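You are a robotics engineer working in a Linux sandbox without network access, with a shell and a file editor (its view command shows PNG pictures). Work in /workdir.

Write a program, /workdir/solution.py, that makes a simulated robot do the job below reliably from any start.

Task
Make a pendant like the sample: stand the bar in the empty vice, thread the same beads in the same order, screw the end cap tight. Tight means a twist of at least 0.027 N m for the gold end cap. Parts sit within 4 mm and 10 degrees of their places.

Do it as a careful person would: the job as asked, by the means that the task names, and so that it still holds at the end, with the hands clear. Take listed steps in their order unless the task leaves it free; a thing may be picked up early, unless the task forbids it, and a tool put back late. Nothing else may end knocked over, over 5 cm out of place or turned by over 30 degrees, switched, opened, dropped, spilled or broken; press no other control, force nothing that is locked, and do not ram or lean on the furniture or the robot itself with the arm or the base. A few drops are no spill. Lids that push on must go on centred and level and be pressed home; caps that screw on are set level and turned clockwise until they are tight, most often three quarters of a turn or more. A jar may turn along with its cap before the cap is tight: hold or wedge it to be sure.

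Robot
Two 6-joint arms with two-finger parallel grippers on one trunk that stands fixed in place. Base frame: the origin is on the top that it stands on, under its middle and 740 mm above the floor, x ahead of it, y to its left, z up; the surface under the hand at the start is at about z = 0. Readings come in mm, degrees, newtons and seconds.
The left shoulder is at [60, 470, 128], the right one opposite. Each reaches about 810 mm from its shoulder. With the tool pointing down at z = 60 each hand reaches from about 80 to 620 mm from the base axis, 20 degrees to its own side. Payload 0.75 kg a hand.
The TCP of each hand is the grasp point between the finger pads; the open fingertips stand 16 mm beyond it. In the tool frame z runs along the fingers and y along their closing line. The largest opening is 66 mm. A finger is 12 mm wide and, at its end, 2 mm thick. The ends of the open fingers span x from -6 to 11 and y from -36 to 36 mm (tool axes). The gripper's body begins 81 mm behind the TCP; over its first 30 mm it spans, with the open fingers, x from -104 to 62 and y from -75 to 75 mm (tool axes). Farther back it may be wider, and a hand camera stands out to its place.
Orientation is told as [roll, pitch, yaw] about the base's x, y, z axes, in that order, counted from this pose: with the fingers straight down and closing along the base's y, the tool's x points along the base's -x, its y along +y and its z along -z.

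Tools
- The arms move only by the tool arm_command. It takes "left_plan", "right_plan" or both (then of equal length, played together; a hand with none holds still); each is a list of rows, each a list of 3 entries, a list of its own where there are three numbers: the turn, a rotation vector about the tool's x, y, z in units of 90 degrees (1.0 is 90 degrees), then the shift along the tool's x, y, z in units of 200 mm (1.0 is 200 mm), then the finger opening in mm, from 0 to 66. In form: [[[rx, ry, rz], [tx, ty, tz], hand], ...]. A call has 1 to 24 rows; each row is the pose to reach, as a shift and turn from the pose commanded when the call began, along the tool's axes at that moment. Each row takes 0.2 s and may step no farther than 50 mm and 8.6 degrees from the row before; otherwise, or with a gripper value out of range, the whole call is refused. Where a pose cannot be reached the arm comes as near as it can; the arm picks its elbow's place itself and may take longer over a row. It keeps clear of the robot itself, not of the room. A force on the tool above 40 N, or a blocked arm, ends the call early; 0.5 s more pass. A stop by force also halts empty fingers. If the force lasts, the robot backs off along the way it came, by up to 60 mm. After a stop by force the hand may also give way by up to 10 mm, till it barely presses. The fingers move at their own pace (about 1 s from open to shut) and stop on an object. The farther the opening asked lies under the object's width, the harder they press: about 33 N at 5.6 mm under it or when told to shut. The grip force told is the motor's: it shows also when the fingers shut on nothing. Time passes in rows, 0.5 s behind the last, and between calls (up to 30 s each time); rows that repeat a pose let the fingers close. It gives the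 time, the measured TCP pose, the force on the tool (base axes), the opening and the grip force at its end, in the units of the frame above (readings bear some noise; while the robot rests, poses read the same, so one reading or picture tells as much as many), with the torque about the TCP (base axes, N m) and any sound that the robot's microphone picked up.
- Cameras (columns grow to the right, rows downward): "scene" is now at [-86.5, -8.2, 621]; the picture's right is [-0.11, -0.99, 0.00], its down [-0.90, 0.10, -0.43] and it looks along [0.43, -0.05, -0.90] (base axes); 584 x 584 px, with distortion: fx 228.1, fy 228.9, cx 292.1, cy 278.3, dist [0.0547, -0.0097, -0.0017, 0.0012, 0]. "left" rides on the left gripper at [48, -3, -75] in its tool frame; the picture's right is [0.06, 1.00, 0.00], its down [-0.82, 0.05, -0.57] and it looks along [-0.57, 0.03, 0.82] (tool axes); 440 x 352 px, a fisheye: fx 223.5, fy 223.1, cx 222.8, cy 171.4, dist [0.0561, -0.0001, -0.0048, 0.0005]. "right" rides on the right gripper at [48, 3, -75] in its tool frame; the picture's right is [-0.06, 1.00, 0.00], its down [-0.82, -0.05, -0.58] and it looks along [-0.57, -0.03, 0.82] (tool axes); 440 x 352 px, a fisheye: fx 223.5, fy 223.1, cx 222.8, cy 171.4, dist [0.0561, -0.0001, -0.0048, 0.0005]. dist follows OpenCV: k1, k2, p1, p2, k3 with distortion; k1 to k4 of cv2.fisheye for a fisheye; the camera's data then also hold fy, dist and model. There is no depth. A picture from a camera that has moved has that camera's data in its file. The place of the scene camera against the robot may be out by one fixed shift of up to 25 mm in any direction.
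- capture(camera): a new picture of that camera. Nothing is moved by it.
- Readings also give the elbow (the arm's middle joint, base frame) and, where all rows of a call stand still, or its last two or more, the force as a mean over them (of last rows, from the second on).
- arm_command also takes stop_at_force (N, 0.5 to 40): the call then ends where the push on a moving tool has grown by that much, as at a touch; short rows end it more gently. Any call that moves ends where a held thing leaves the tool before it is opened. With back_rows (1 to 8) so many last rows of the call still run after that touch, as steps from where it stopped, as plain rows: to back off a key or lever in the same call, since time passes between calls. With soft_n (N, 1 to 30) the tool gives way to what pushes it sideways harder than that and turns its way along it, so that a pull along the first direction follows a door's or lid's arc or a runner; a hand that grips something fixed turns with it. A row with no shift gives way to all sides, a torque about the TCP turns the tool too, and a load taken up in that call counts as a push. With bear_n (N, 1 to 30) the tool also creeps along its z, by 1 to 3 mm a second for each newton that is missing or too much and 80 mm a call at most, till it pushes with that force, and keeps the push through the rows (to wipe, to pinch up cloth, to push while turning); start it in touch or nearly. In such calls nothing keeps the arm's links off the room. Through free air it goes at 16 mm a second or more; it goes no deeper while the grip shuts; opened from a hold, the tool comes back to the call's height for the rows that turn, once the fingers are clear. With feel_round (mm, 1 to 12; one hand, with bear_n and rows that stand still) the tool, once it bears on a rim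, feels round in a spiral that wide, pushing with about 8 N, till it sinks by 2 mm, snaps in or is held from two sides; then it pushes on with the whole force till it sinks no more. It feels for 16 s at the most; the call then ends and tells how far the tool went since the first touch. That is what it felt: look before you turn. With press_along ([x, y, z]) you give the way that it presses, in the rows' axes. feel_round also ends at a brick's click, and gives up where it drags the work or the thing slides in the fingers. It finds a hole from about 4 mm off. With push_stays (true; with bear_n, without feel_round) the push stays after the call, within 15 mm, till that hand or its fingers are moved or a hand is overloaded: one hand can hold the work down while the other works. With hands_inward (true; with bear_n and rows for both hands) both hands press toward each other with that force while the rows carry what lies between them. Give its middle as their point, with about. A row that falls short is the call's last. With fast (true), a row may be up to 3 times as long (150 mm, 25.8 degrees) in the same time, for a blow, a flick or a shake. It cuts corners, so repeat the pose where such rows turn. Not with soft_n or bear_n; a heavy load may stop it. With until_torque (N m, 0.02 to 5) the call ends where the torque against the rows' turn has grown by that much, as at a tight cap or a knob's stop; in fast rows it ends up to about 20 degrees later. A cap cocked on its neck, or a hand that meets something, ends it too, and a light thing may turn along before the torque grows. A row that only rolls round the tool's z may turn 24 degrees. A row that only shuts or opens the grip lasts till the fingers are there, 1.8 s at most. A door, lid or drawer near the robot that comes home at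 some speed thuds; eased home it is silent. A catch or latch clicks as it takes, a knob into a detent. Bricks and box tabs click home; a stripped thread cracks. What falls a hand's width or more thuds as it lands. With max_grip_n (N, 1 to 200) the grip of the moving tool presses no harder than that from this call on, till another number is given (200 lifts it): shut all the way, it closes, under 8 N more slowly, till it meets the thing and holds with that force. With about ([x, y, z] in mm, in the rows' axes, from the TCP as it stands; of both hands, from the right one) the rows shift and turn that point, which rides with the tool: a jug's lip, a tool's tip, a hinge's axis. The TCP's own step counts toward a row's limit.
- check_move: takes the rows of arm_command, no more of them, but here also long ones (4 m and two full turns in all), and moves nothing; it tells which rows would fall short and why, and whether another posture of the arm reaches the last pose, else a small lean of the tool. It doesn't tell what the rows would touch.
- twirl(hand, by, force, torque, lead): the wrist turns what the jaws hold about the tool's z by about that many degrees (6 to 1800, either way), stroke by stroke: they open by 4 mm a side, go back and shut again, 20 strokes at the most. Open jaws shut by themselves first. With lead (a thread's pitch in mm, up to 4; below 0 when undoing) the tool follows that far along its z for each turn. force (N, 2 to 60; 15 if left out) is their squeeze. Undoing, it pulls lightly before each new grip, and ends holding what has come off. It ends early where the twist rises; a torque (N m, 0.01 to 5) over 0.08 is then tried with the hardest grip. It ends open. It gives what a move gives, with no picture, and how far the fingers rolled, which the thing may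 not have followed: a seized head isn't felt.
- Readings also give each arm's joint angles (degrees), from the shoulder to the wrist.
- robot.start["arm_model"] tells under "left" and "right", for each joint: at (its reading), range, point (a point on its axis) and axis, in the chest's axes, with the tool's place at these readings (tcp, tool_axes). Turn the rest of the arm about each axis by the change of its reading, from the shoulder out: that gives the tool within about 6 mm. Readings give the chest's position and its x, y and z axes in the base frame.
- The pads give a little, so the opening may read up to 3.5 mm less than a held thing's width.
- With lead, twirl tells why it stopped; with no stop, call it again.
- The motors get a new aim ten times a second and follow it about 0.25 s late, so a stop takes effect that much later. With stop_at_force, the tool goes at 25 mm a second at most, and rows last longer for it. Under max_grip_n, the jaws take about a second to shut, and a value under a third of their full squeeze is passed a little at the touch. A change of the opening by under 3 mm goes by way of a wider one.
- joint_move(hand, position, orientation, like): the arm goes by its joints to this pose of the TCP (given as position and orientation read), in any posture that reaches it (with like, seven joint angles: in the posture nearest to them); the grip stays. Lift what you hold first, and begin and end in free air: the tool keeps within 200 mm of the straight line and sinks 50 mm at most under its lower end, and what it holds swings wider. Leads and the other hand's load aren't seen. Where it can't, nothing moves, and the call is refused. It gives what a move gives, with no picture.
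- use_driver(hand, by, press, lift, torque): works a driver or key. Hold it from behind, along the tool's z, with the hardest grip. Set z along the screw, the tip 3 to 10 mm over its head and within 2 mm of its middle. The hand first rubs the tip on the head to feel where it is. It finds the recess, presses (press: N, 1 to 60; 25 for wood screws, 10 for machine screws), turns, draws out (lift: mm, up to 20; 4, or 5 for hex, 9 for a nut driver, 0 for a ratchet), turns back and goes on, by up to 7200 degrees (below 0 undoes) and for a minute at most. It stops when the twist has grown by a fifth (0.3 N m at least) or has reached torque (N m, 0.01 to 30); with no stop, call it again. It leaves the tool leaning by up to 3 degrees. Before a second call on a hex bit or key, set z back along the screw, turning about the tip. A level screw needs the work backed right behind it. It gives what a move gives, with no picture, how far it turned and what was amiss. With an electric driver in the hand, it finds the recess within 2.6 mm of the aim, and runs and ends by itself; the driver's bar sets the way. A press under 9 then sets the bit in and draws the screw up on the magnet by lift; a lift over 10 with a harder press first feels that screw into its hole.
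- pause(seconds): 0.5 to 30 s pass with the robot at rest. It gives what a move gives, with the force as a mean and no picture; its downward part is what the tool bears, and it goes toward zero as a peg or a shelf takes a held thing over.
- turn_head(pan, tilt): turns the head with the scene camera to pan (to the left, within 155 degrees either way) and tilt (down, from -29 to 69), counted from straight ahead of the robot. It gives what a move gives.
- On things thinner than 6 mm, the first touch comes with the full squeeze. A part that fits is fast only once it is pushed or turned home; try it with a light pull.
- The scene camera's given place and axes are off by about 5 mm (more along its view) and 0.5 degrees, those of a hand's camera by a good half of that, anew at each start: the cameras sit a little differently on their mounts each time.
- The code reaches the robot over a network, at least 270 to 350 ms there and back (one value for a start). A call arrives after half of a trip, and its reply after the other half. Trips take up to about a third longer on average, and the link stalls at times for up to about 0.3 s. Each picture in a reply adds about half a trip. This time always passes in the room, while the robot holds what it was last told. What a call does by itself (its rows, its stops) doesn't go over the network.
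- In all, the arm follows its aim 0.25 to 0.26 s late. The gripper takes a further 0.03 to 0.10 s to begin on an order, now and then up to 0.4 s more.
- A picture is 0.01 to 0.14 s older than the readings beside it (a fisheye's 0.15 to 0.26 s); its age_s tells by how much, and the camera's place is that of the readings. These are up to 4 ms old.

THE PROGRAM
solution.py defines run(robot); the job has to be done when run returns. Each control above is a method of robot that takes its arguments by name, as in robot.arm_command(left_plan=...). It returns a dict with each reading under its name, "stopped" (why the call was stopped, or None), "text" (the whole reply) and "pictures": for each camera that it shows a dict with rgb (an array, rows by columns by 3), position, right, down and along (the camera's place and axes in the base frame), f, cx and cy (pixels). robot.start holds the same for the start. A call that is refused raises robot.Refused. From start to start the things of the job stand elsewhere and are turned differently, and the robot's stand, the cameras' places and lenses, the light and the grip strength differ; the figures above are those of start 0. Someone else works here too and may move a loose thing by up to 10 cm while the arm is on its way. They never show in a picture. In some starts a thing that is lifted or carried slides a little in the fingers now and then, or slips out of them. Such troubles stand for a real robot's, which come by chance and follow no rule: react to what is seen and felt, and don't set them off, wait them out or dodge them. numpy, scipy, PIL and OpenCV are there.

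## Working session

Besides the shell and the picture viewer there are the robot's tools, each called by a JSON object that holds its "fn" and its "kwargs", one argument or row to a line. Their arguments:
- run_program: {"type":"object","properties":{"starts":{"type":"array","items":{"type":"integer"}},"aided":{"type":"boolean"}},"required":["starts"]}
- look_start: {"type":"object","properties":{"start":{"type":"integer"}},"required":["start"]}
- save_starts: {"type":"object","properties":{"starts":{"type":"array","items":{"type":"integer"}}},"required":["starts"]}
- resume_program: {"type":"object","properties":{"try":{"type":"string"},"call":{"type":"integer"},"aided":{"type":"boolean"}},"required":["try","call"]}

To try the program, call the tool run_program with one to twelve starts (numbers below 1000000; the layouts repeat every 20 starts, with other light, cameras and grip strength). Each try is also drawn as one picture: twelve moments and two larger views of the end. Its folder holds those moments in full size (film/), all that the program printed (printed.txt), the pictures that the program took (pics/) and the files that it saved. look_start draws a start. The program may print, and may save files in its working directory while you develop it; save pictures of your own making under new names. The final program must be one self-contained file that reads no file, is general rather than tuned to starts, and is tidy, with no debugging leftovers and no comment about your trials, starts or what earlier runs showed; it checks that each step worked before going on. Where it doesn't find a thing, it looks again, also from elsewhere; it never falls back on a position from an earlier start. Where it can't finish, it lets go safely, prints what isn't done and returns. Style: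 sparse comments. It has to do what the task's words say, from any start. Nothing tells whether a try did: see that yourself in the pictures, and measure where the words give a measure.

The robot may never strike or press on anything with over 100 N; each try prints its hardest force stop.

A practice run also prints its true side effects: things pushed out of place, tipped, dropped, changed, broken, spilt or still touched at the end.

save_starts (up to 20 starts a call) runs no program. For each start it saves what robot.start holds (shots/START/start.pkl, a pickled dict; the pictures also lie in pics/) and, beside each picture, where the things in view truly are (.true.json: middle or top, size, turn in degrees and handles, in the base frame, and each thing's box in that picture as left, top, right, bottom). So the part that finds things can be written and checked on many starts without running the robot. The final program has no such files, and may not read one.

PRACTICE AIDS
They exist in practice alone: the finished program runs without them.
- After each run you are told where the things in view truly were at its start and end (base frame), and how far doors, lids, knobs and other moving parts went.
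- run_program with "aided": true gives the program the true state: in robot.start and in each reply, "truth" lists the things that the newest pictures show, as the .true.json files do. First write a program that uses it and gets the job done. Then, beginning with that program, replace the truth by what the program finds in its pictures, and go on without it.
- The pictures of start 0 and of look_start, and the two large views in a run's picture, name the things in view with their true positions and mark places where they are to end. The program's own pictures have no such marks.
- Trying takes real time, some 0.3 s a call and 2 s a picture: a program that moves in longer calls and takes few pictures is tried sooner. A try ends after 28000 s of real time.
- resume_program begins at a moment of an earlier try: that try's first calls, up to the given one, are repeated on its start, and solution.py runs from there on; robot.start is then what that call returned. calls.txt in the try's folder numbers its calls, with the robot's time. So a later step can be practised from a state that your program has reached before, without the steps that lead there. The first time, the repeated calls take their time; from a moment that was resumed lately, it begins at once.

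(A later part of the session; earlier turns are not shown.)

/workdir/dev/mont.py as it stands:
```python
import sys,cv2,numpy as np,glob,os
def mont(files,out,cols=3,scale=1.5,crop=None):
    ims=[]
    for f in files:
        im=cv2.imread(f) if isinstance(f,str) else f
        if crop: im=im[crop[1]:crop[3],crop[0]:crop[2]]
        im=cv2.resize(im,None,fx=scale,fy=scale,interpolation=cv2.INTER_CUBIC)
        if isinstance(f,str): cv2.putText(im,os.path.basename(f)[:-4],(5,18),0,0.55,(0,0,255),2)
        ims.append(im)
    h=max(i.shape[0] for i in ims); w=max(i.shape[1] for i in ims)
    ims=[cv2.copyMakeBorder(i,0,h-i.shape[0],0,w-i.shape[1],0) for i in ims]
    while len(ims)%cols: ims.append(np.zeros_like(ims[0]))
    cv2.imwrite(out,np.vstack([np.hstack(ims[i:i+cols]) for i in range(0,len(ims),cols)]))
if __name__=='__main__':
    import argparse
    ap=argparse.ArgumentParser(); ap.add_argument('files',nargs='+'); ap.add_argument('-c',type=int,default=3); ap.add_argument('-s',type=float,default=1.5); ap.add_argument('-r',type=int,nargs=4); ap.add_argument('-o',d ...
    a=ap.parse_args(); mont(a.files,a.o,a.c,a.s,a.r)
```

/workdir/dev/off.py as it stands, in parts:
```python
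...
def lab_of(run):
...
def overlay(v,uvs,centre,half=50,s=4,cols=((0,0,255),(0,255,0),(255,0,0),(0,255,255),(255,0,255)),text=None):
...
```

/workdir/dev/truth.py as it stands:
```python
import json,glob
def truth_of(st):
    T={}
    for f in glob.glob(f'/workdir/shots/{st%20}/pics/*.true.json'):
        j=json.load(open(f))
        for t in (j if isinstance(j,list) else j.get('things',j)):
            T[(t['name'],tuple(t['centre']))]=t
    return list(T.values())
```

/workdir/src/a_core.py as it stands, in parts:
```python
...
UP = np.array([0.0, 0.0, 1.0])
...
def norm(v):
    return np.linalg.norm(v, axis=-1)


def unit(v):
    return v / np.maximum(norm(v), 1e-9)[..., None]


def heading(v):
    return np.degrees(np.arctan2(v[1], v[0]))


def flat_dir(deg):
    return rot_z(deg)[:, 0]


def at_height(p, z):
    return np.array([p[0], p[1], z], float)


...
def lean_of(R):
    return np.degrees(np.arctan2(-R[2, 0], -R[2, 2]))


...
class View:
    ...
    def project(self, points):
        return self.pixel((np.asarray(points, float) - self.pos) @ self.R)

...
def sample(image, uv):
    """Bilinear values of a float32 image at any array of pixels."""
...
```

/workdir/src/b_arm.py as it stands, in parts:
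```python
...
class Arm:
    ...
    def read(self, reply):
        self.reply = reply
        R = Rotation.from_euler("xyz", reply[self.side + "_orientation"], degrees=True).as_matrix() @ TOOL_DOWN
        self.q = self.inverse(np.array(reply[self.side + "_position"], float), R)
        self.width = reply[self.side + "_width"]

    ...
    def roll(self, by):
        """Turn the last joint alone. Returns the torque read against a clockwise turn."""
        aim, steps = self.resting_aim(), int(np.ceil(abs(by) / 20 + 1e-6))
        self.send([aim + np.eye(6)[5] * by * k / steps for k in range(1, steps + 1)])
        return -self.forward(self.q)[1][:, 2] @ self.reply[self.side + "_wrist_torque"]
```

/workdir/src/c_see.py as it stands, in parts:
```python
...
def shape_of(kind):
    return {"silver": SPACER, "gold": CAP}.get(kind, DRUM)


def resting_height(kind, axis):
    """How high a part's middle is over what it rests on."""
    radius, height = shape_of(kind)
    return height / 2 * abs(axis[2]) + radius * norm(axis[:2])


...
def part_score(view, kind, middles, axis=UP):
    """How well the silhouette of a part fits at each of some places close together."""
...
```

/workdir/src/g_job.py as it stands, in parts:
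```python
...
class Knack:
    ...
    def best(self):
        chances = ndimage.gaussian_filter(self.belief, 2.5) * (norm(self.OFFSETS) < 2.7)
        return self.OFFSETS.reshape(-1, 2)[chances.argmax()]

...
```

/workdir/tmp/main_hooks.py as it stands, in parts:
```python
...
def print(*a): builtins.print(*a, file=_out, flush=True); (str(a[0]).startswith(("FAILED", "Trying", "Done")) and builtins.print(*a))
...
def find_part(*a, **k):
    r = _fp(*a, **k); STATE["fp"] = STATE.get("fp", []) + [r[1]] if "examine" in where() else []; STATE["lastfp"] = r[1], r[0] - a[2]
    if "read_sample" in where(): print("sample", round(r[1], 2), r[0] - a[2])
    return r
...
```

View /workdir/tmp/m.png

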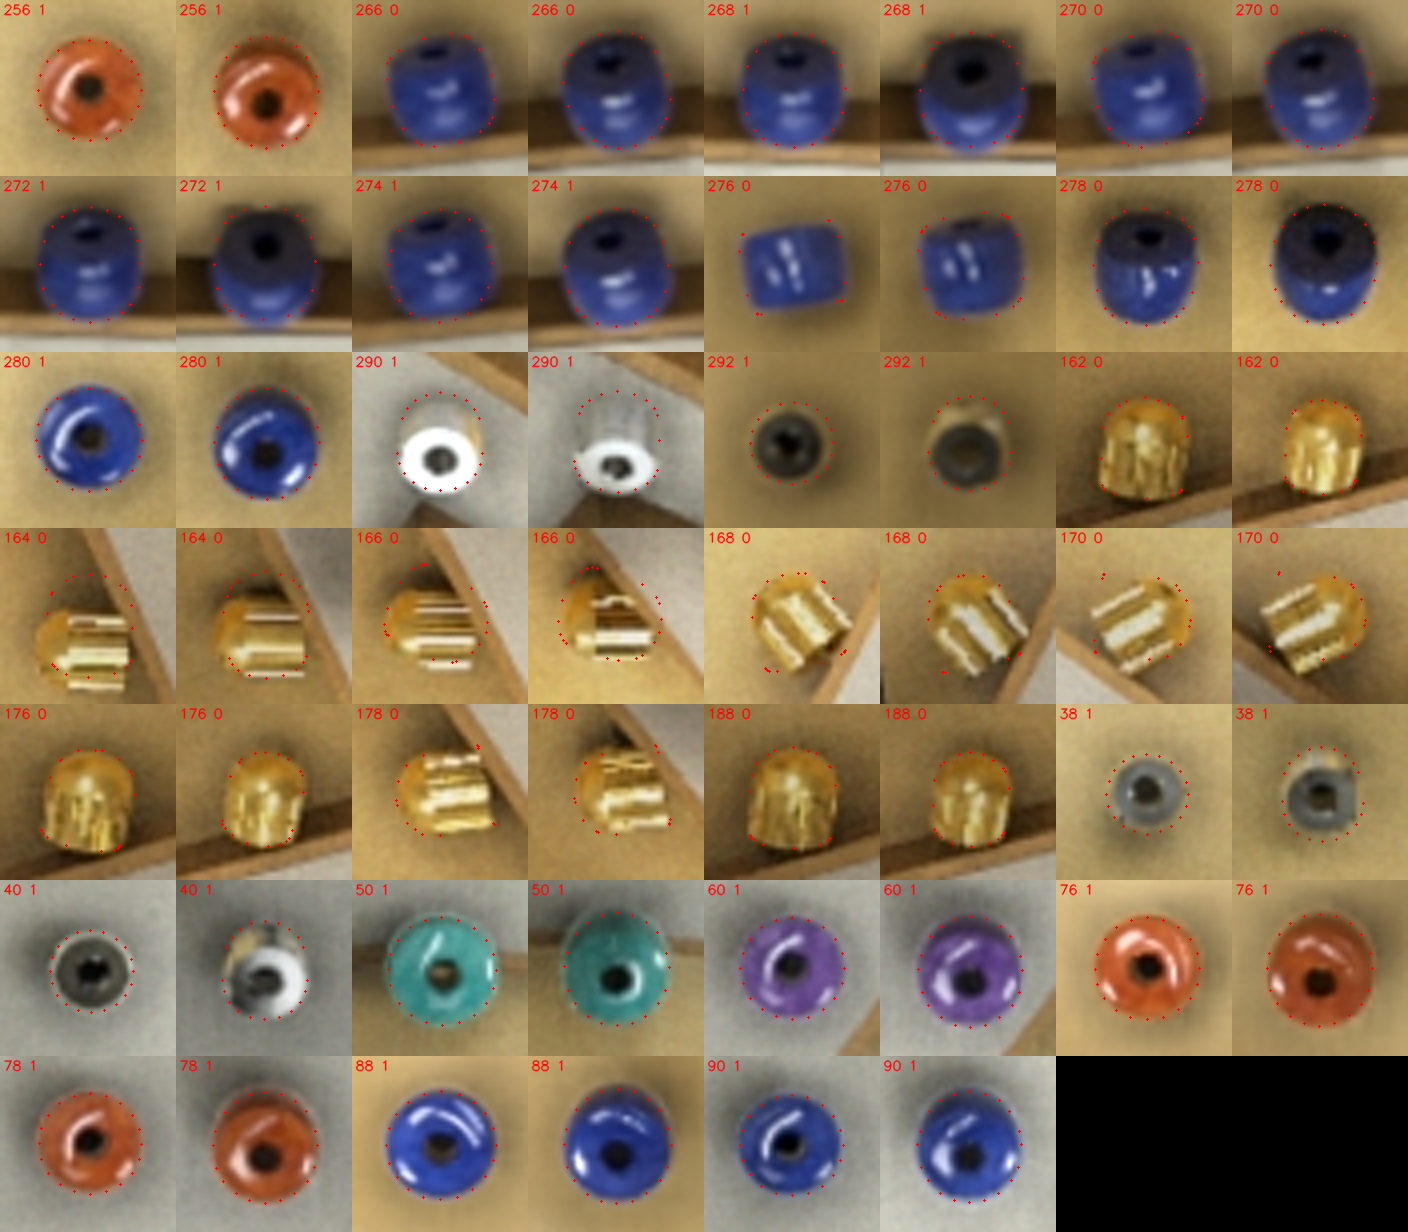

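```bash
cd /workdir; cat > tmp/t15.py <<'EOF'
exec(open('dev/off.py').read())
import time
old_outline=part_outline
def new_outline(view, foot, kind, axis=UP):
    radius, height = shape_of(kind)
    rings = {"silver": [(0, 1), (1, 1)], "gold": [(0, 0.97), (0.6, 1), (0.8, 0.87), (0.93, 0.55), (1, 0.1)]}.get(
        kind, [(0, 0.84), (0.2, 0.95), (0.5, 1), (0.8, 0.95), (1, 0.84)])
    uv = view.project(np.concatenate([foot + axis * h * height + circle(axis) * r * radius for h, r in rings]))
    hull = cv2.convexHull(np.float32(uv))[:, 0]
    hull = np.r_[hull, hull[:1]]
    way = np.r_[0, np.cumsum(norm(np.diff(hull, axis=0)))]
    uv = np.stack([np.interp(np.arange(40) / 40 * way[-1], way, side) for side in hull.T], -1)
    along = unit(np.roll(uv, -1, axis=0) - np.roll(uv, 1, axis=0))
    return uv, np.c_[along[:, 1], -along[:, 0]]
def circle(axis):
    a = unit(np.cross(axis, [0.6, 0.7, 0.4])); t = np.radians(np.arange(0, 360, 10))[:, None]
    return a * np.cos(t) + np.cross(axis, a) * np.sin(t)
def hole_score(view, kind, middle, axis):
    facing = unit(view.pos - middle) @ axis
    end = middle + np.sign(facing) * axis * shape_of(kind)[1] / 2
    inner, outer = (np.median(sample(view.rgb.astype(np.float32), view.project(end + r * circle(axis))).mean(1)) for r in (0.9, 3.2))
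    return np.clip(np.log((outer + 10) / (inner + 10)), 0, 0.6) * (abs(facing) > 0.25)
res=[]
for run in ['032_start42','032_start54','032_start43','032_start45','032_start47','032_start48','032_start50']:
    arms,views,conv=lab_of(run); D=pickle.load(open(f'runs/{run}/log.pkl','rb')); N=D['notes']
    for n in N:
        if n['what']!='examine': continue
        vs=views[n['pic']-2:n['pic']]; kind=n['kind']
        T=[t for t in vs[0].truth if t['name'].startswith(kind) and norm(conv(t['centre'])-n['middle'])<15]
        if not T: T=None; tx=None
        else: T=T[0]; tx=UP if abs(T['tilt']-90)>45 else flat_dir(T['yaw']+90)
        level=0.0 if n['middle'][2]<10 else 12.0
        line=f"{run[-2:]} {n['pic']} {kind:7s} true {'none' if T is None else 'up' if tx[2] else round(heading(tx))}"
        for name,fn in (('old',old_outline),('new',new_outline)):
            part_outline=fn; fits=[]
            for axis in [UP]+[flat_dir(t) for t in range(0,360 if kind=='gold' else 180,10)]:
                m,fit=find_part(vs,kind,at_height(n['middle'],level+resting_height(kind,axis)),7,axis)
                h=0 if kind=='gold' or name=='old' else np.mean([hole_score(v,kind,m,axis) for v in vs])
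                fits.append((fit+h,fit,h,m,axis))
            up=fits[0]; ly=max(fits[1:],key=lambda f:f[0]); best=max(fits,key=lambda f:f[0])
            err=norm((best[3]-conv(T['centre']))[:2]) if T else -1
            line+=f" | {name} up {up[1]:.2f}+{up[2]:.2f} ly {ly[1]:.2f}+{ly[2]:.2f} @{round(heading(ly[4]))} e{err:.1f} min {min(part_score(v,kind,best[3][None],best[4])[0] for v in vs):.2f}"
        print(line,flush=True)
EOF
time python3 tmp/t15.py
```

```text
42 32 silver  true up | old up 1.54+0.00 ly 0.90+0.00 @100 e0.7 min 1.39 | new up 1.52+0.60 ly 0.91+0.00 @100 e0.7 min 1.42
42 55 teal    true up | old up 1.83+0.00 ly 0.99+0.00 @120 e0.7 min 1.72 | new up 1.82+0.60 ly 1.14+0.07 @90 e0.7 min 1.72
42 68 purple  true up | old up 2.82+0.00 ly 1.65+0.00 @60 e0.2 min 2.73 | new up 2.81+0.60 ly 1.86+0.03 @60 e0.2 min 2.73
42 123 purple  true up | old up 2.87+0.00 ly 1.74+0.00 @30 e0.2 min 2.79 | new up 2.87+0.60 ly 1.99+0.00 @30 e0.1 min 2.78
42 178 purple  true up | old up 2.96+0.00 ly 1.78+0.00 @30 e0.7 min 2.87 | new up 2.95+0.60 ly 2.01+0.00 @50 e0.7 min 2.85
42 220 purple  true up | old up 2.22+0.00 ly 1.89+0.00 @160 e1.4 min 2.14 | new up 2.16+0.60 ly 1.89+0.00 @170 e1.4 min 2.13
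42 222 purple  true none | old up -0.03+0.00 ly 0.03+0.00 @20 e-1.0 min 0.02 | new up -0.03+0.00 ly -0.02+0.00 @90 e-1.0 min -0.02
42 246 purple  true up | old up 2.60+0.00 ly 1.43+0.00 @100 e0.6 min 2.48 | new up 2.60+0.60 ly 1.66+0.03 @80 e0.6 min 2.49
42 256 orange  true up | old up 2.24+0.00 ly 1.21+0.00 @130 e1.2 min 2.14 | new up 2.24+0.60 ly 1.40+0.06 @160 e1.2 min 2.13
42 266 blue    true 5 | old up 2.18+0.00 ly 2.33+0.00 @10 e0.6 min 2.24 | new up 2.18+0.00 ly 2.35+0.55 @10 e0.5 min 2.34
42 268 blue    true 5 | old up 2.10+0.00 ly 2.18+0.00 @0 e0.7 min 2.00 | new up 2.09+0.00 ly 2.16+0.60 @0 e0.5 min 1.93
42 270 blue    true 5 | old up 2.18+0.00 ly 2.35+0.00 @10 e0.3 min 2.23 | new up 2.18+0.00 ly 2.34+0.58 @0 e0.3 min 2.34
42 272 blue    true 5 | old up 2.00+0.00 ly 2.10+0.00 @10 e0.7 min 1.83 | new up 1.99+0.00 ly 2.08+0.60 @10 e0.6 min 1.79
42 274 blue    true 5 | old up 2.22+0.00 ly 2.31+0.00 @10 e0.5 min 2.22 | new up 2.21+0.00 ly 2.33+0.58 @0 e0.4 min 2.30
42 276 blue    true -102 | old up 1.88+0.00 ly 2.05+0.00 @80 e0.4 min 1.85 | new up 1.88+0.00 ly 2.52+0.17 @80 e0.4 min 2.47
42 278 blue    true -102 | old up 2.51+0.00 ly 2.68+0.00 @80 e1.8 min 2.59 | new up 2.57+0.00 ly 2.69+0.60 @80 e1.7 min 2.66
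42 280 blue    true up | old up 3.02+0.00 ly 1.71+0.00 @130 e1.0 min 2.86 | new up 3.04+0.60 ly 1.93+0.02 @130 e1.0 min 2.88
42 290 silver  true up | old up 1.35+0.00 ly 1.08+0.00 @30 e1.0 min 1.17 | new up 1.24+0.60 ly 0.99+0.00 @30 e1.0 min 0.87
42 292 silver  true up | old up 1.08+0.00 ly 0.65+0.00 @80 e2.0 min 1.05 | new up 1.05+0.35 ly 0.74+0.07 @80 e2.1 min 1.03
42 310 silver  true up | old up 1.52+0.00 ly 0.64+0.00 @60 e0.3 min 1.00 | new up 1.46+0.49 ly 0.72+0.10 @170 e0.3 min 0.92
42 349 silver  true 116 | old up 0.55+0.00 ly 0.55+0.00 @90 e1.6 min 0.44 | new up 0.52+0.15 ly 0.62+0.00 @110 e1.5 min 0.40
42 373 silver  true 116 | old up 0.48+0.00 ly 0.51+0.00 @90 e2.7 min 0.38 | new up 0.45+0.11 ly 0.46+0.03 @30 e1.7 min 0.39
42 397 silver  true 116 | old up 0.41+0.00 ly 0.42+0.00 @90 e3.2 min 0.38 | new up 0.39+0.00 ly 0.43+0.00 @120 e1.7 min 0.26
42 421 silver  true 116 | old up 0.41+0.00 ly 0.51+0.00 @90 e2.7 min 0.38 | new up 0.39+0.12 ly 0.48+0.00 @110 e1.4 min 0.34
42 445 silver  true 116 | old up 0.42+0.00 ly 0.44+0.00 @10 e1.9 min 0.28 | new up 0.38+0.04 ly 0.40+0.00 @110 e2.2 min 0.37
42 469 silver  true 116 | old up 0.47+0.00 ly 0.47+0.00 @110 e2.2 min 0.45 | new up 0.45+0.11 ly 0.44+0.03 @40 e1.6 min 0.36
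42 493 silver  true 116 | old up 0.45+0.00 ly 0.44+0.00 @90 e1.9 min 0.43 | new up 0.44+0.07 ly 0.57+0.00 @120 e1.7 min 0.47
42 517 silver  true 116 | old up 0.45+0.00 ly 0.45+0.00 @10 e2.5 min 0.36 | new up 0.42+0.06 ly 0.44+0.00 @110 e2.1 min 0.40
42 541 silver  true 116 | old up 0.45+0.00 ly 0.46+0.00 @40 e2.1 min 0.38 | new up 0.45+0.09 ly 0.46+0.00 @30 e1.5 min 0.37
42 565 silver  true 116 | old up 0.46+0.00 ly 0.48+0.00 @80 e2.2 min 0.36 | new up 0.42+0.03 ly 0.46+0.00 @30 e3.1 min 0.44
54 39 silver  true up | old up 0.52+0.00 ly 0.59+0.00 @70 e2.0 min 0.33 | new up 0.52+0.35 ly 0.43+0.05 @90 e1.5 min 0.03
54 41 silver  true up | old up 1.25+0.00 ly 0.59+0.00 @90 e0.8 min 1.06 | new up 1.21+0.60 ly 0.81+0.00 @130 e0.5 min 0.86
54 60 teal    true up | old up 2.29+0.00 ly 1.90+0.00 @70 e0.3 min 2.25 | new up 2.27+0.60 ly 1.99+0.00 @70 e0.3 min 2.25
54 70 purple  true up | old up 2.59+0.00 ly 1.37+0.00 @30 e0.8 min 2.51 | new up 2.58+0.60 ly 1.69+0.00 @40 e0.8 min 2.50
54 80 orange  true up | old up 2.21+0.00 ly 1.22+0.00 @30 e0.8 min 2.10 | new up 2.20+0.60 ly 1.45+0.08 @30 e0.9 min 2.07
54 90 blue    true up | old up 3.01+0.00 ly 1.72+0.00 @70 e0.4 min 2.81 | new up 3.02+0.50 ly 1.98+0.00 @70 e0.4 min 2.81
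54 104 silver  true up | old up 0.49+0.00 ly 0.49+0.00 @70 e3.4 min 0.17 | new up 0.54+0.38 ly 0.48+0.00 @100 e0.8 min 0.21
54 110 silver  true up | old up 0.53+0.00 ly 0.52+0.00 @0 e0.6 min 0.22 | new up 0.62+0.37 ly 0.54+0.03 @90 e0.6 min 0.32
54 116 silver  true up | old up 0.55+0.00 ly 0.49+0.00 @90 e1.5 min 0.50 | new up 0.60+0.32 ly 0.39+0.10 @70 e1.5 min 0.54
54 122 silver  true up | old up 0.42+0.00 ly 0.46+0.00 @90 e3.7 min 0.13 | new up 0.51+0.42 ly 0.33+0.15 @70 e0.2 min 0.46
54 128 silver  true up | old up 0.62+0.00 ly 0.53+0.00 @70 e1.5 min 0.01 | new up 0.64+0.37 ly 0.48+0.01 @100 e1.4 min 0.07
54 134 silver  true up | old up 0.55+0.00 ly 0.49+0.00 @170 e1.0 min 0.36 | new up 0.60+0.37 ly 0.48+0.00 @50 e0.8 min 0.51
54 140 silver  true up | old up 0.65+0.00 ly 0.53+0.00 @170 e0.4 min 0.52 | new up 0.70+0.31 ly 0.50+0.01 @100 e0.6 min 0.69
54 146 silver  true up | old up 0.54+0.00 ly 0.54+0.00 @0 e1.5 min 0.43 | new up 0.57+0.44 ly 0.39+0.03 @100 e0.5 min 0.30
54 152 silver  true up | old up 0.64+0.00 ly 0.56+0.00 @90 e0.5 min 0.53 | new up 0.70+0.35 ly 0.53+0.00 @10 e0.6 min 0.62
54 162 gold    true -25 | old up 1.43+0.00 ly 1.76+0.00 @-20 e1.5 min 1.66 | new up 1.41+0.00 ly 2.02+0.00 @-30 e1.4 min 1.94
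54 164 gold    true -25 | old up 0.50+0.00 ly 0.83+0.00 @-110 e6.1 min 0.82 | new up 0.48+0.00 ly 1.08+0.00 @-30 e0.7 min 0.75
54 166 gold    true -25 | old up 0.41+0.00 ly 0.82+0.00 @120 e4.7 min 0.56 | new up 0.31+0.00 ly 0.66+0.00 @-10 e3.8 min 0.62
54 168 gold    true -25 | old up 0.80+0.00 ly 1.02+0.00 @-50 e0.9 min 0.98 | new up 0.77+0.00 ly 1.27+0.00 @-20 e0.8 min 1.24
54 170 gold    true -25 | old up 0.59+0.00 ly 1.07+0.00 @-60 e1.2 min 0.99 | new up 0.60+0.00 ly 1.43+0.00 @-20 e1.0 min 1.11
54 176 gold    true -25 | old up 1.44+0.00 ly 1.80+0.00 @-30 e1.5 min 1.73 | new up 1.40+0.00 ly 2.09+0.00 @-30 e1.2 min 1.99
54 178 gold    true -25 | old up 0.66+0.00 ly 0.98+0.00 @-20 e0.6 min 0.93 | new up 0.59+0.00 ly 1.30+0.00 @-30 e0.6 min 1.02
54 188 gold    true -24 | old up 1.49+0.00 ly 1.81+0.00 @-20 e1.6 min 1.69 | new up 1.44+0.00 ly 2.01+0.00 @-30 e1.3 min 1.95
54 190 gold    true -24 | old up 0.56+0.00 ly 0.99+0.00 @-30 e1.0 min 0.93 | new up 0.56+0.00 ly 1.33+0.00 @-30 e1.0 min 1.26
54 200 gold    true -25 | old up 1.47+0.00 ly 1.68+0.00 @-20 e1.7 min 1.66 | new up 1.39+0.00 ly 1.85+0.00 @-30 e1.5 min 1.71
54 202 gold    true -25 | old up 0.42+0.00 ly 0.92+0.00 @-30 e1.2 min 0.90 | new up 0.45+0.00 ly 1.06+0.00 @-30 e0.9 min 0.89
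54 212 gold    true -25 | old up 1.47+0.00 ly 1.92+0.00 @-30 e1.9 min 1.88 | new up 1.41+0.00 ly 1.99+0.00 @-30 e1.8 min 1.92
54 214 gold    true -25 | old up 0.56+0.00 ly 0.85+0.00 @-70 e0.4 min 0.67 | new up 0.41+0.00 ly 1.01+0.00 @-20 e0.4 min 0.70
54 216 gold    true -25 | old up 0.91+0.00 ly 1.55+0.00 @-30 e2.8 min 1.34 | new up 0.83+0.00 ly 1.59+0.00 @-30 e3.0 min 1.31
54 218 gold    true -25 | old up 0.66+0.00 ly 0.87+0.00 @-110 e6.0 min 0.82 | new up 0.49+0.00 ly 0.99+0.00 @-30 e0.3 min 0.60
54 220 gold    true -25 | old up 0.31+0.00 ly 0.71+0.00 @-60 e2.0 min 0.45 | new up 0.23+0.00 ly 0.53+0.00 @0 e2.7 min 0.36
54 226 gold    true -25 | old up 1.57+0.00 ly 1.76+0.00 @-20 e1.8 min 1.60 | new up 1.53+0.00 ly 1.97+0.00 @-30 e1.8 min 1.83
54 228 gold    true -25 | old up 0.55+0.00 ly 0.96+0.00 @-70 e1.1 min 0.94 | new up 0.44+0.00 ly 1.18+0.00 @-30 e1.1 min 1.12
54 230 gold    true -25 | old up 0.80+0.00 ly 1.43+0.00 @-30 e2.8 min 1.15 | new up 0.66+0.00 ly 1.47+0.00 @-30 e2.8 min 1.10
54 232 gold    true -25 | old up 0.41+0.00 ly 0.83+0.00 @-70 e0.7 min 0.68 | new up 0.34+0.00 ly 1.09+0.00 @-30 e0.4 min 0.94
54 234 gold    true -25 | old up 0.87+0.00 ly 1.42+0.00 @-30 e3.0 min 1.22 | new up 0.68+0.00 ly 1.44+0.00 @-30 e3.0 min 1.08
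43 38 silver  true up | old up 1.04+0.00 ly 0.73+0.00 @50 e2.0 min 1.03 | new up 0.99+0.54 ly 0.70+0.00 @100 e2.1 min 0.97
43 40 silver  true up | old up 1.45+0.00 ly 0.71+0.00 @50 e1.3 min 1.27 | new up 1.47+0.60 ly 0.72+0.07 @100 e1.3 min 1.31
43 50 teal    true up | old up 2.01+0.00 ly 1.39+0.00 @100 e3.2 min 1.85 | new up 2.01+0.60 ly 1.57+0.06 @100 e3.2 min 1.85
43 60 purple  true up | old up 2.64+0.00 ly 1.36+0.00 @130 e1.1 min 2.58 | new up 2.65+0.60 ly 1.65+0.03 @110 e1.1 min 2.59
43 76 orange  true up | old up 2.41+0.00 ly 1.32+0.00 @50 e0.5 min 2.29 | new up 2.40+0.60 ly 1.59+0.00 @50 e0.6 min 2.31
43 78 orange  true up | old up 2.51+0.00 ly 1.37+0.00 @130 e0.9 min 2.37 | new up 2.52+0.60 ly 1.60+0.02 @130 e0.9 min 2.36
43 88 blue    true up | old up 3.23+0.00 ly 1.94+0.00 @40 e1.5 min 3.08 | new up 3.22+0.58 ly 2.21+0.00 @50 e1.5 min 3.07
43 90 blue    true up | old up 2.74+0.00 ly 1.49+0.00 @140 e1.8 min 2.66 | new up 2.74+0.60 ly 1.76+0.04 @140 e1.7 min 2.66
43 118 silver  true up | old up 1.23+0.00 ly 0.68+0.00 @40 e0.2 min 1.20 | new up 1.19+0.54 ly 0.70+0.10 @10 e0.1 min 1.13
43 120 silver  true up | old up 1.49+0.00 ly 0.72+0.00 @20 e3.3 min 1.17 | new up 1.48+0.57 ly 0.90+0.17 @130 e3.3 min 1.17
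43 126 silver  true up | old up 1.50+0.00 ly 0.79+0.00 @110 e3.1 min 1.13 | new up 1.49+0.52 ly 0.97+0.06 @100 e3.1 min 1.10
43 136 gold    true up | old up 2.38+0.00 ly 1.39+0.00 @-30 e0.6 min 2.10 | new up 2.38+0.00 ly 1.59+0.00 @-60 e0.6 min 2.13
45 32 silver  true up | old up 1.57+0.00 ly 0.66+0.00 @40 e1.4 min 1.18 | new up 1.55+0.60 ly 0.71+0.16 @110 e1.4 min 1.16
45 42 teal    true up | old up 2.40+0.00 ly 1.42+0.00 @120 e0.9 min 2.14 | new up 2.41+0.60 ly 1.56+0.00 @120 e0.9 min 2.12
45 52 purple  true up | old up 2.77+0.00 ly 1.75+0.00 @60 e1.3 min 2.63 | new up 2.77+0.60 ly 1.88+0.02 @70 e1.3 min 2.61
45 65 orange  true up | old up 2.06+0.00 ly 1.19+0.00 @170 e0.9 min 2.03 | new up 2.08+0.60 ly 1.34+0.06 @170 e0.9 min 2.05
45 87 blue    true up | old up 2.65+0.00 ly 1.38+0.00 @150 e0.9 min 2.58 | new up 2.62+0.60 ly 1.65+0.08 @140 e0.9 min 2.55
45 97 silver  true up | old up 1.25+0.00 ly 0.64+0.00 @110 e2.6 min 1.13 | new up 1.24+0.60 ly 0.85+0.00 @100 e2.5 min 1.14
45 119 gold    true up | old up 2.30+0.00 ly 1.32+0.00 @-40 e2.0 min 2.18 | new up 2.31+0.00 ly 1.57+0.00 @-50 e2.1 min 2.19
47 31 silver  true up | old up 1.85+0.00 ly 0.75+0.00 @170 e0.9 min 1.33 | new up 1.82+0.58 ly 0.82+0.02 @60 e0.9 min 1.27
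47 33 silver  true up | old up 1.72+0.00 ly 0.77+0.00 @130 e1.8 min 1.13 | new up 1.66+0.50 ly 0.97+0.00 @120 e1.8 min 1.06
47 43 teal    true up | old up 2.25+0.00 ly 1.30+0.00 @150 e1.2 min 1.99 | new up 2.26+0.60 ly 1.47+0.00 @150 e1.2 min 2.00
47 53 purple  true up | old up 2.43+0.00 ly 1.27+0.00 @140 e1.1 min 2.37 | new up 2.42+0.60 ly 1.53+0.04 @160 e1.1 min 2.35
47 63 orange  true up | old up 2.15+0.00 ly 1.22+0.00 @40 e0.4 min 2.08 | new up 2.14+0.60 ly 1.38+0.00 @20 e0.4 min 2.07
47 65 orange  true up | old up 2.19+0.00 ly 1.13+0.00 @100 e1.1 min 2.11 | new up 2.19+0.60 ly 1.35+0.06 @90 e1.1 min 2.10
47 75 blue    true up | old up 2.54+0.00 ly 1.21+0.00 @130 e2.2 min 2.40 | new up 2.55+0.60 ly 1.54+0.05 @80 e2.1 min 2.37
47 88 silver  true up | old up 1.04+0.00 ly 0.51+0.00 @40 e1.2 min 0.64 | new up 1.03+0.60 ly 0.61+0.00 @50 e1.1 min 0.59
47 98 gold    true up | old up 2.50+0.00 ly 1.38+0.00 @100 e0.9 min 2.29 | new up 2.51+0.00 ly 1.66+0.00 @60 e0.9 min 2.29
47 100 gold    true up | old up 1.83+0.00 ly 1.12+0.00 @-20 e1.7 min 1.62 | new up 1.86+0.00 ly 1.25+0.00 @-40 e1.7 min 1.67
48 30 silver  true up | old up 1.47+0.00 ly 0.72+0.00 @160 e0.6 min 0.97 | new up 1.48+0.60 ly 0.73+0.05 @120 e0.6 min 0.98
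48 46 teal    true up | old up 2.33+0.00 ly 1.45+0.00 @140 e0.7 min 2.13 | new up 2.34+0.60 ly 1.56+0.08 @100 e0.6 min 2.15
48 56 purple  true up | old up 2.98+0.00 ly 1.59+0.00 @80 e1.5 min 2.87 | new up 2.98+0.60 ly 1.84+0.00 @80 e1.4 min 2.82
48 81 orange  true up | old up 2.29+0.00 ly 1.25+0.00 @30 e2.3 min 2.20 | new up 2.28+0.60 ly 1.40+0.00 @30 e2.3 min 2.18
48 94 blue    true up | old up 2.93+0.00 ly 1.57+0.00 @50 e2.1 min 2.86 | new up 2.93+0.60 ly 1.88+0.01 @80 e2.1 min 2.87
48 107 silver  true up | old up 1.43+0.00 ly 0.74+0.00 @100 e2.8 min 0.89 | new up 1.41+0.46 ly 0.69+0.12 @80 e2.7 min 0.80
48 117 gold    true up | old up 1.76+0.00 ly 1.00+0.00 @100 e0.3 min 1.45 | new up 1.77+0.00 ly 1.26+0.00 @140 e0.3 min 1.47
50 30 silver  true up | old up 1.42+0.00 ly 0.78+0.00 @80 e1.3 min 1.35 | new up 1.44+0.51 ly 0.91+0.00 @70 e1.5 min 1.31
50 43 teal    true up | old up 2.53+0.00 ly 1.54+0.00 @70 e0.7 min 2.38 | new up 2.52+0.60 ly 1.73+0.00 @70 e0.7 min 2.37
50 45 teal    true up | old up 1.84+0.00 ly 1.07+0.00 @130 e1.2 min 1.65 | new up 1.85+0.60 ly 1.19+0.04 @120 e1.2 min 1.64
50 58 purple  true up | old up 2.41+0.00 ly 1.34+0.00 @110 e1.2 min 2.33 | new up 2.40+0.60 ly 1.57+0.04 @110 e1.2 min 2.30
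50 71 orange  true up | old up 2.47+0.00 ly 1.30+0.00 @30 e1.6 min 2.41 | new up 2.47+0.60 ly 1.52+0.00 @30 e1.6 min 2.44
50 73 orange  true up | old up 2.36+0.00 ly 1.45+0.00 @100 e2.7 min 2.23 | new up 2.36+0.54 ly 1.71+0.03 @100 e2.7 min 2.23
50 83 blue    true up | old up 2.68+0.00 ly 1.44+0.00 @140 e1.9 min 2.33 | new up 2.69+0.60 ly 1.68+0.07 @10 e1.9 min 2.34
50 85 blue    true up | old up 2.71+0.00 ly 1.42+0.00 @120 e0.8 min 2.58 | new up 2.71+0.60 ly 1.72+0.05 @120 e0.8 min 2.55
50 95 silver  true up | old up 1.28+0.00 ly 0.69+0.00 @80 e0.4 min 1.01 | new up 1.26+0.36 ly 0.79+0.15 @80 e0.2 min 0.99
50 97 silver  true up | old up 1.22+0.00 ly 0.70+0.00 @40 e1.5 min 0.81 | new up 1.23+0.48 ly 0.80+0.00 @140 e1.7 min 0.71
50 110 gold    true up | old up 2.40+0.00 ly 1.33+0.00 @50 e0.3 min 2.26 | new up 2.41+0.00 ly 1.58+0.00 @50 e0.4 min 2.29
50 112 gold    true up | old up 1.70+0.00 ly 1.20+0.00 @-20 e2.1 min 1.39 | new up 1.72+0.00 ly 1.24+0.00 @-140 e2.3 min 1.32
real	1m12.556s
user	1m10.929s
sys	0m2.007s
```

```bash
cd /workdir; cat > tmp/t14.py <<'EOF'
exec(open('dev/off.py').read())
ims=[]
for run,rng in (('032_start54',(0,160)),('032_start42',(340,450)),('032_start47',(80,90)),('032_start50',(90,100))):
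    arms,views,conv=lab_of(run); N=pickle.load(open(f'runs/{run}/log.pkl','rb'))['notes']
    for n in N:
        if n['what']=='examine' and rng[0]<=n['pic']<rng[1] and n['kind']=='silver':
            for v in views[n['pic']-2:n['pic']]:
                ims.append(overlay(v,[],v.project(n['middle']),22,4,text=f"{run[-2:]} {n['pic']} {lean_of(v.tool[1]):.0f}"))
mont(ims[:40],'tmp/m.png',8,1)
EOF
python3 tmp/t14.py; grep "examine.*silver\|down" runs/032_start54/out.txt | cut -c1-160
```

```text
examine 39 r (-150, 0, 0) silver False [119.7 -24.2  16. ] up 0.59 [119 -25  16] y136 t0
examine 41 r (15, 0, 0) silver True [ 279.  -305.8    4. ] up 1.25 [119 -25  16] y136 t0 [ 279 -305    4] y-163 t0
examine 104 r (-150, 0, 0) silver False [116.  -26.2  16. ] up 0.5 [119 -25  16] y136 t0
examine 110 r (-150, 0, 0) silver False [119.5 -24.2  16. ] up 0.53 [119 -25  16] y136 t0
examine 116 r (-150, 0, 0) silver False [120.  -25.8  16. ] up 0.55 [119 -25  16] y136 t0
examine 122 r (-150, 0, 0) silver False [119.3 -24.9  16. ] up 0.46 [119 -25  16] y136 t0
examine 128 r (-150, 0, 0) silver False [120.3 -23.7  16. ] up 0.62 [119 -25  16] y136 t0
examine 134 r (-150, 0, 0) silver False [120.  -24.8  16. ] up 0.55 [119 -25  16] y136 t0
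examine 140 r (-150, 0, 0) silver False [119.3 -24.7  16. ] up 0.65 [119 -25  16] y136 t0
examine 146 r (-150, 0, 0) silver False [119.6 -24.3  16. ] up 0.54 [119 -25  16] y136 t0
examine 152 r (-150, 0, 0) silver True [119.5 -24.8  16. ] up 0.64 [119 -25  16] y136 t0
```

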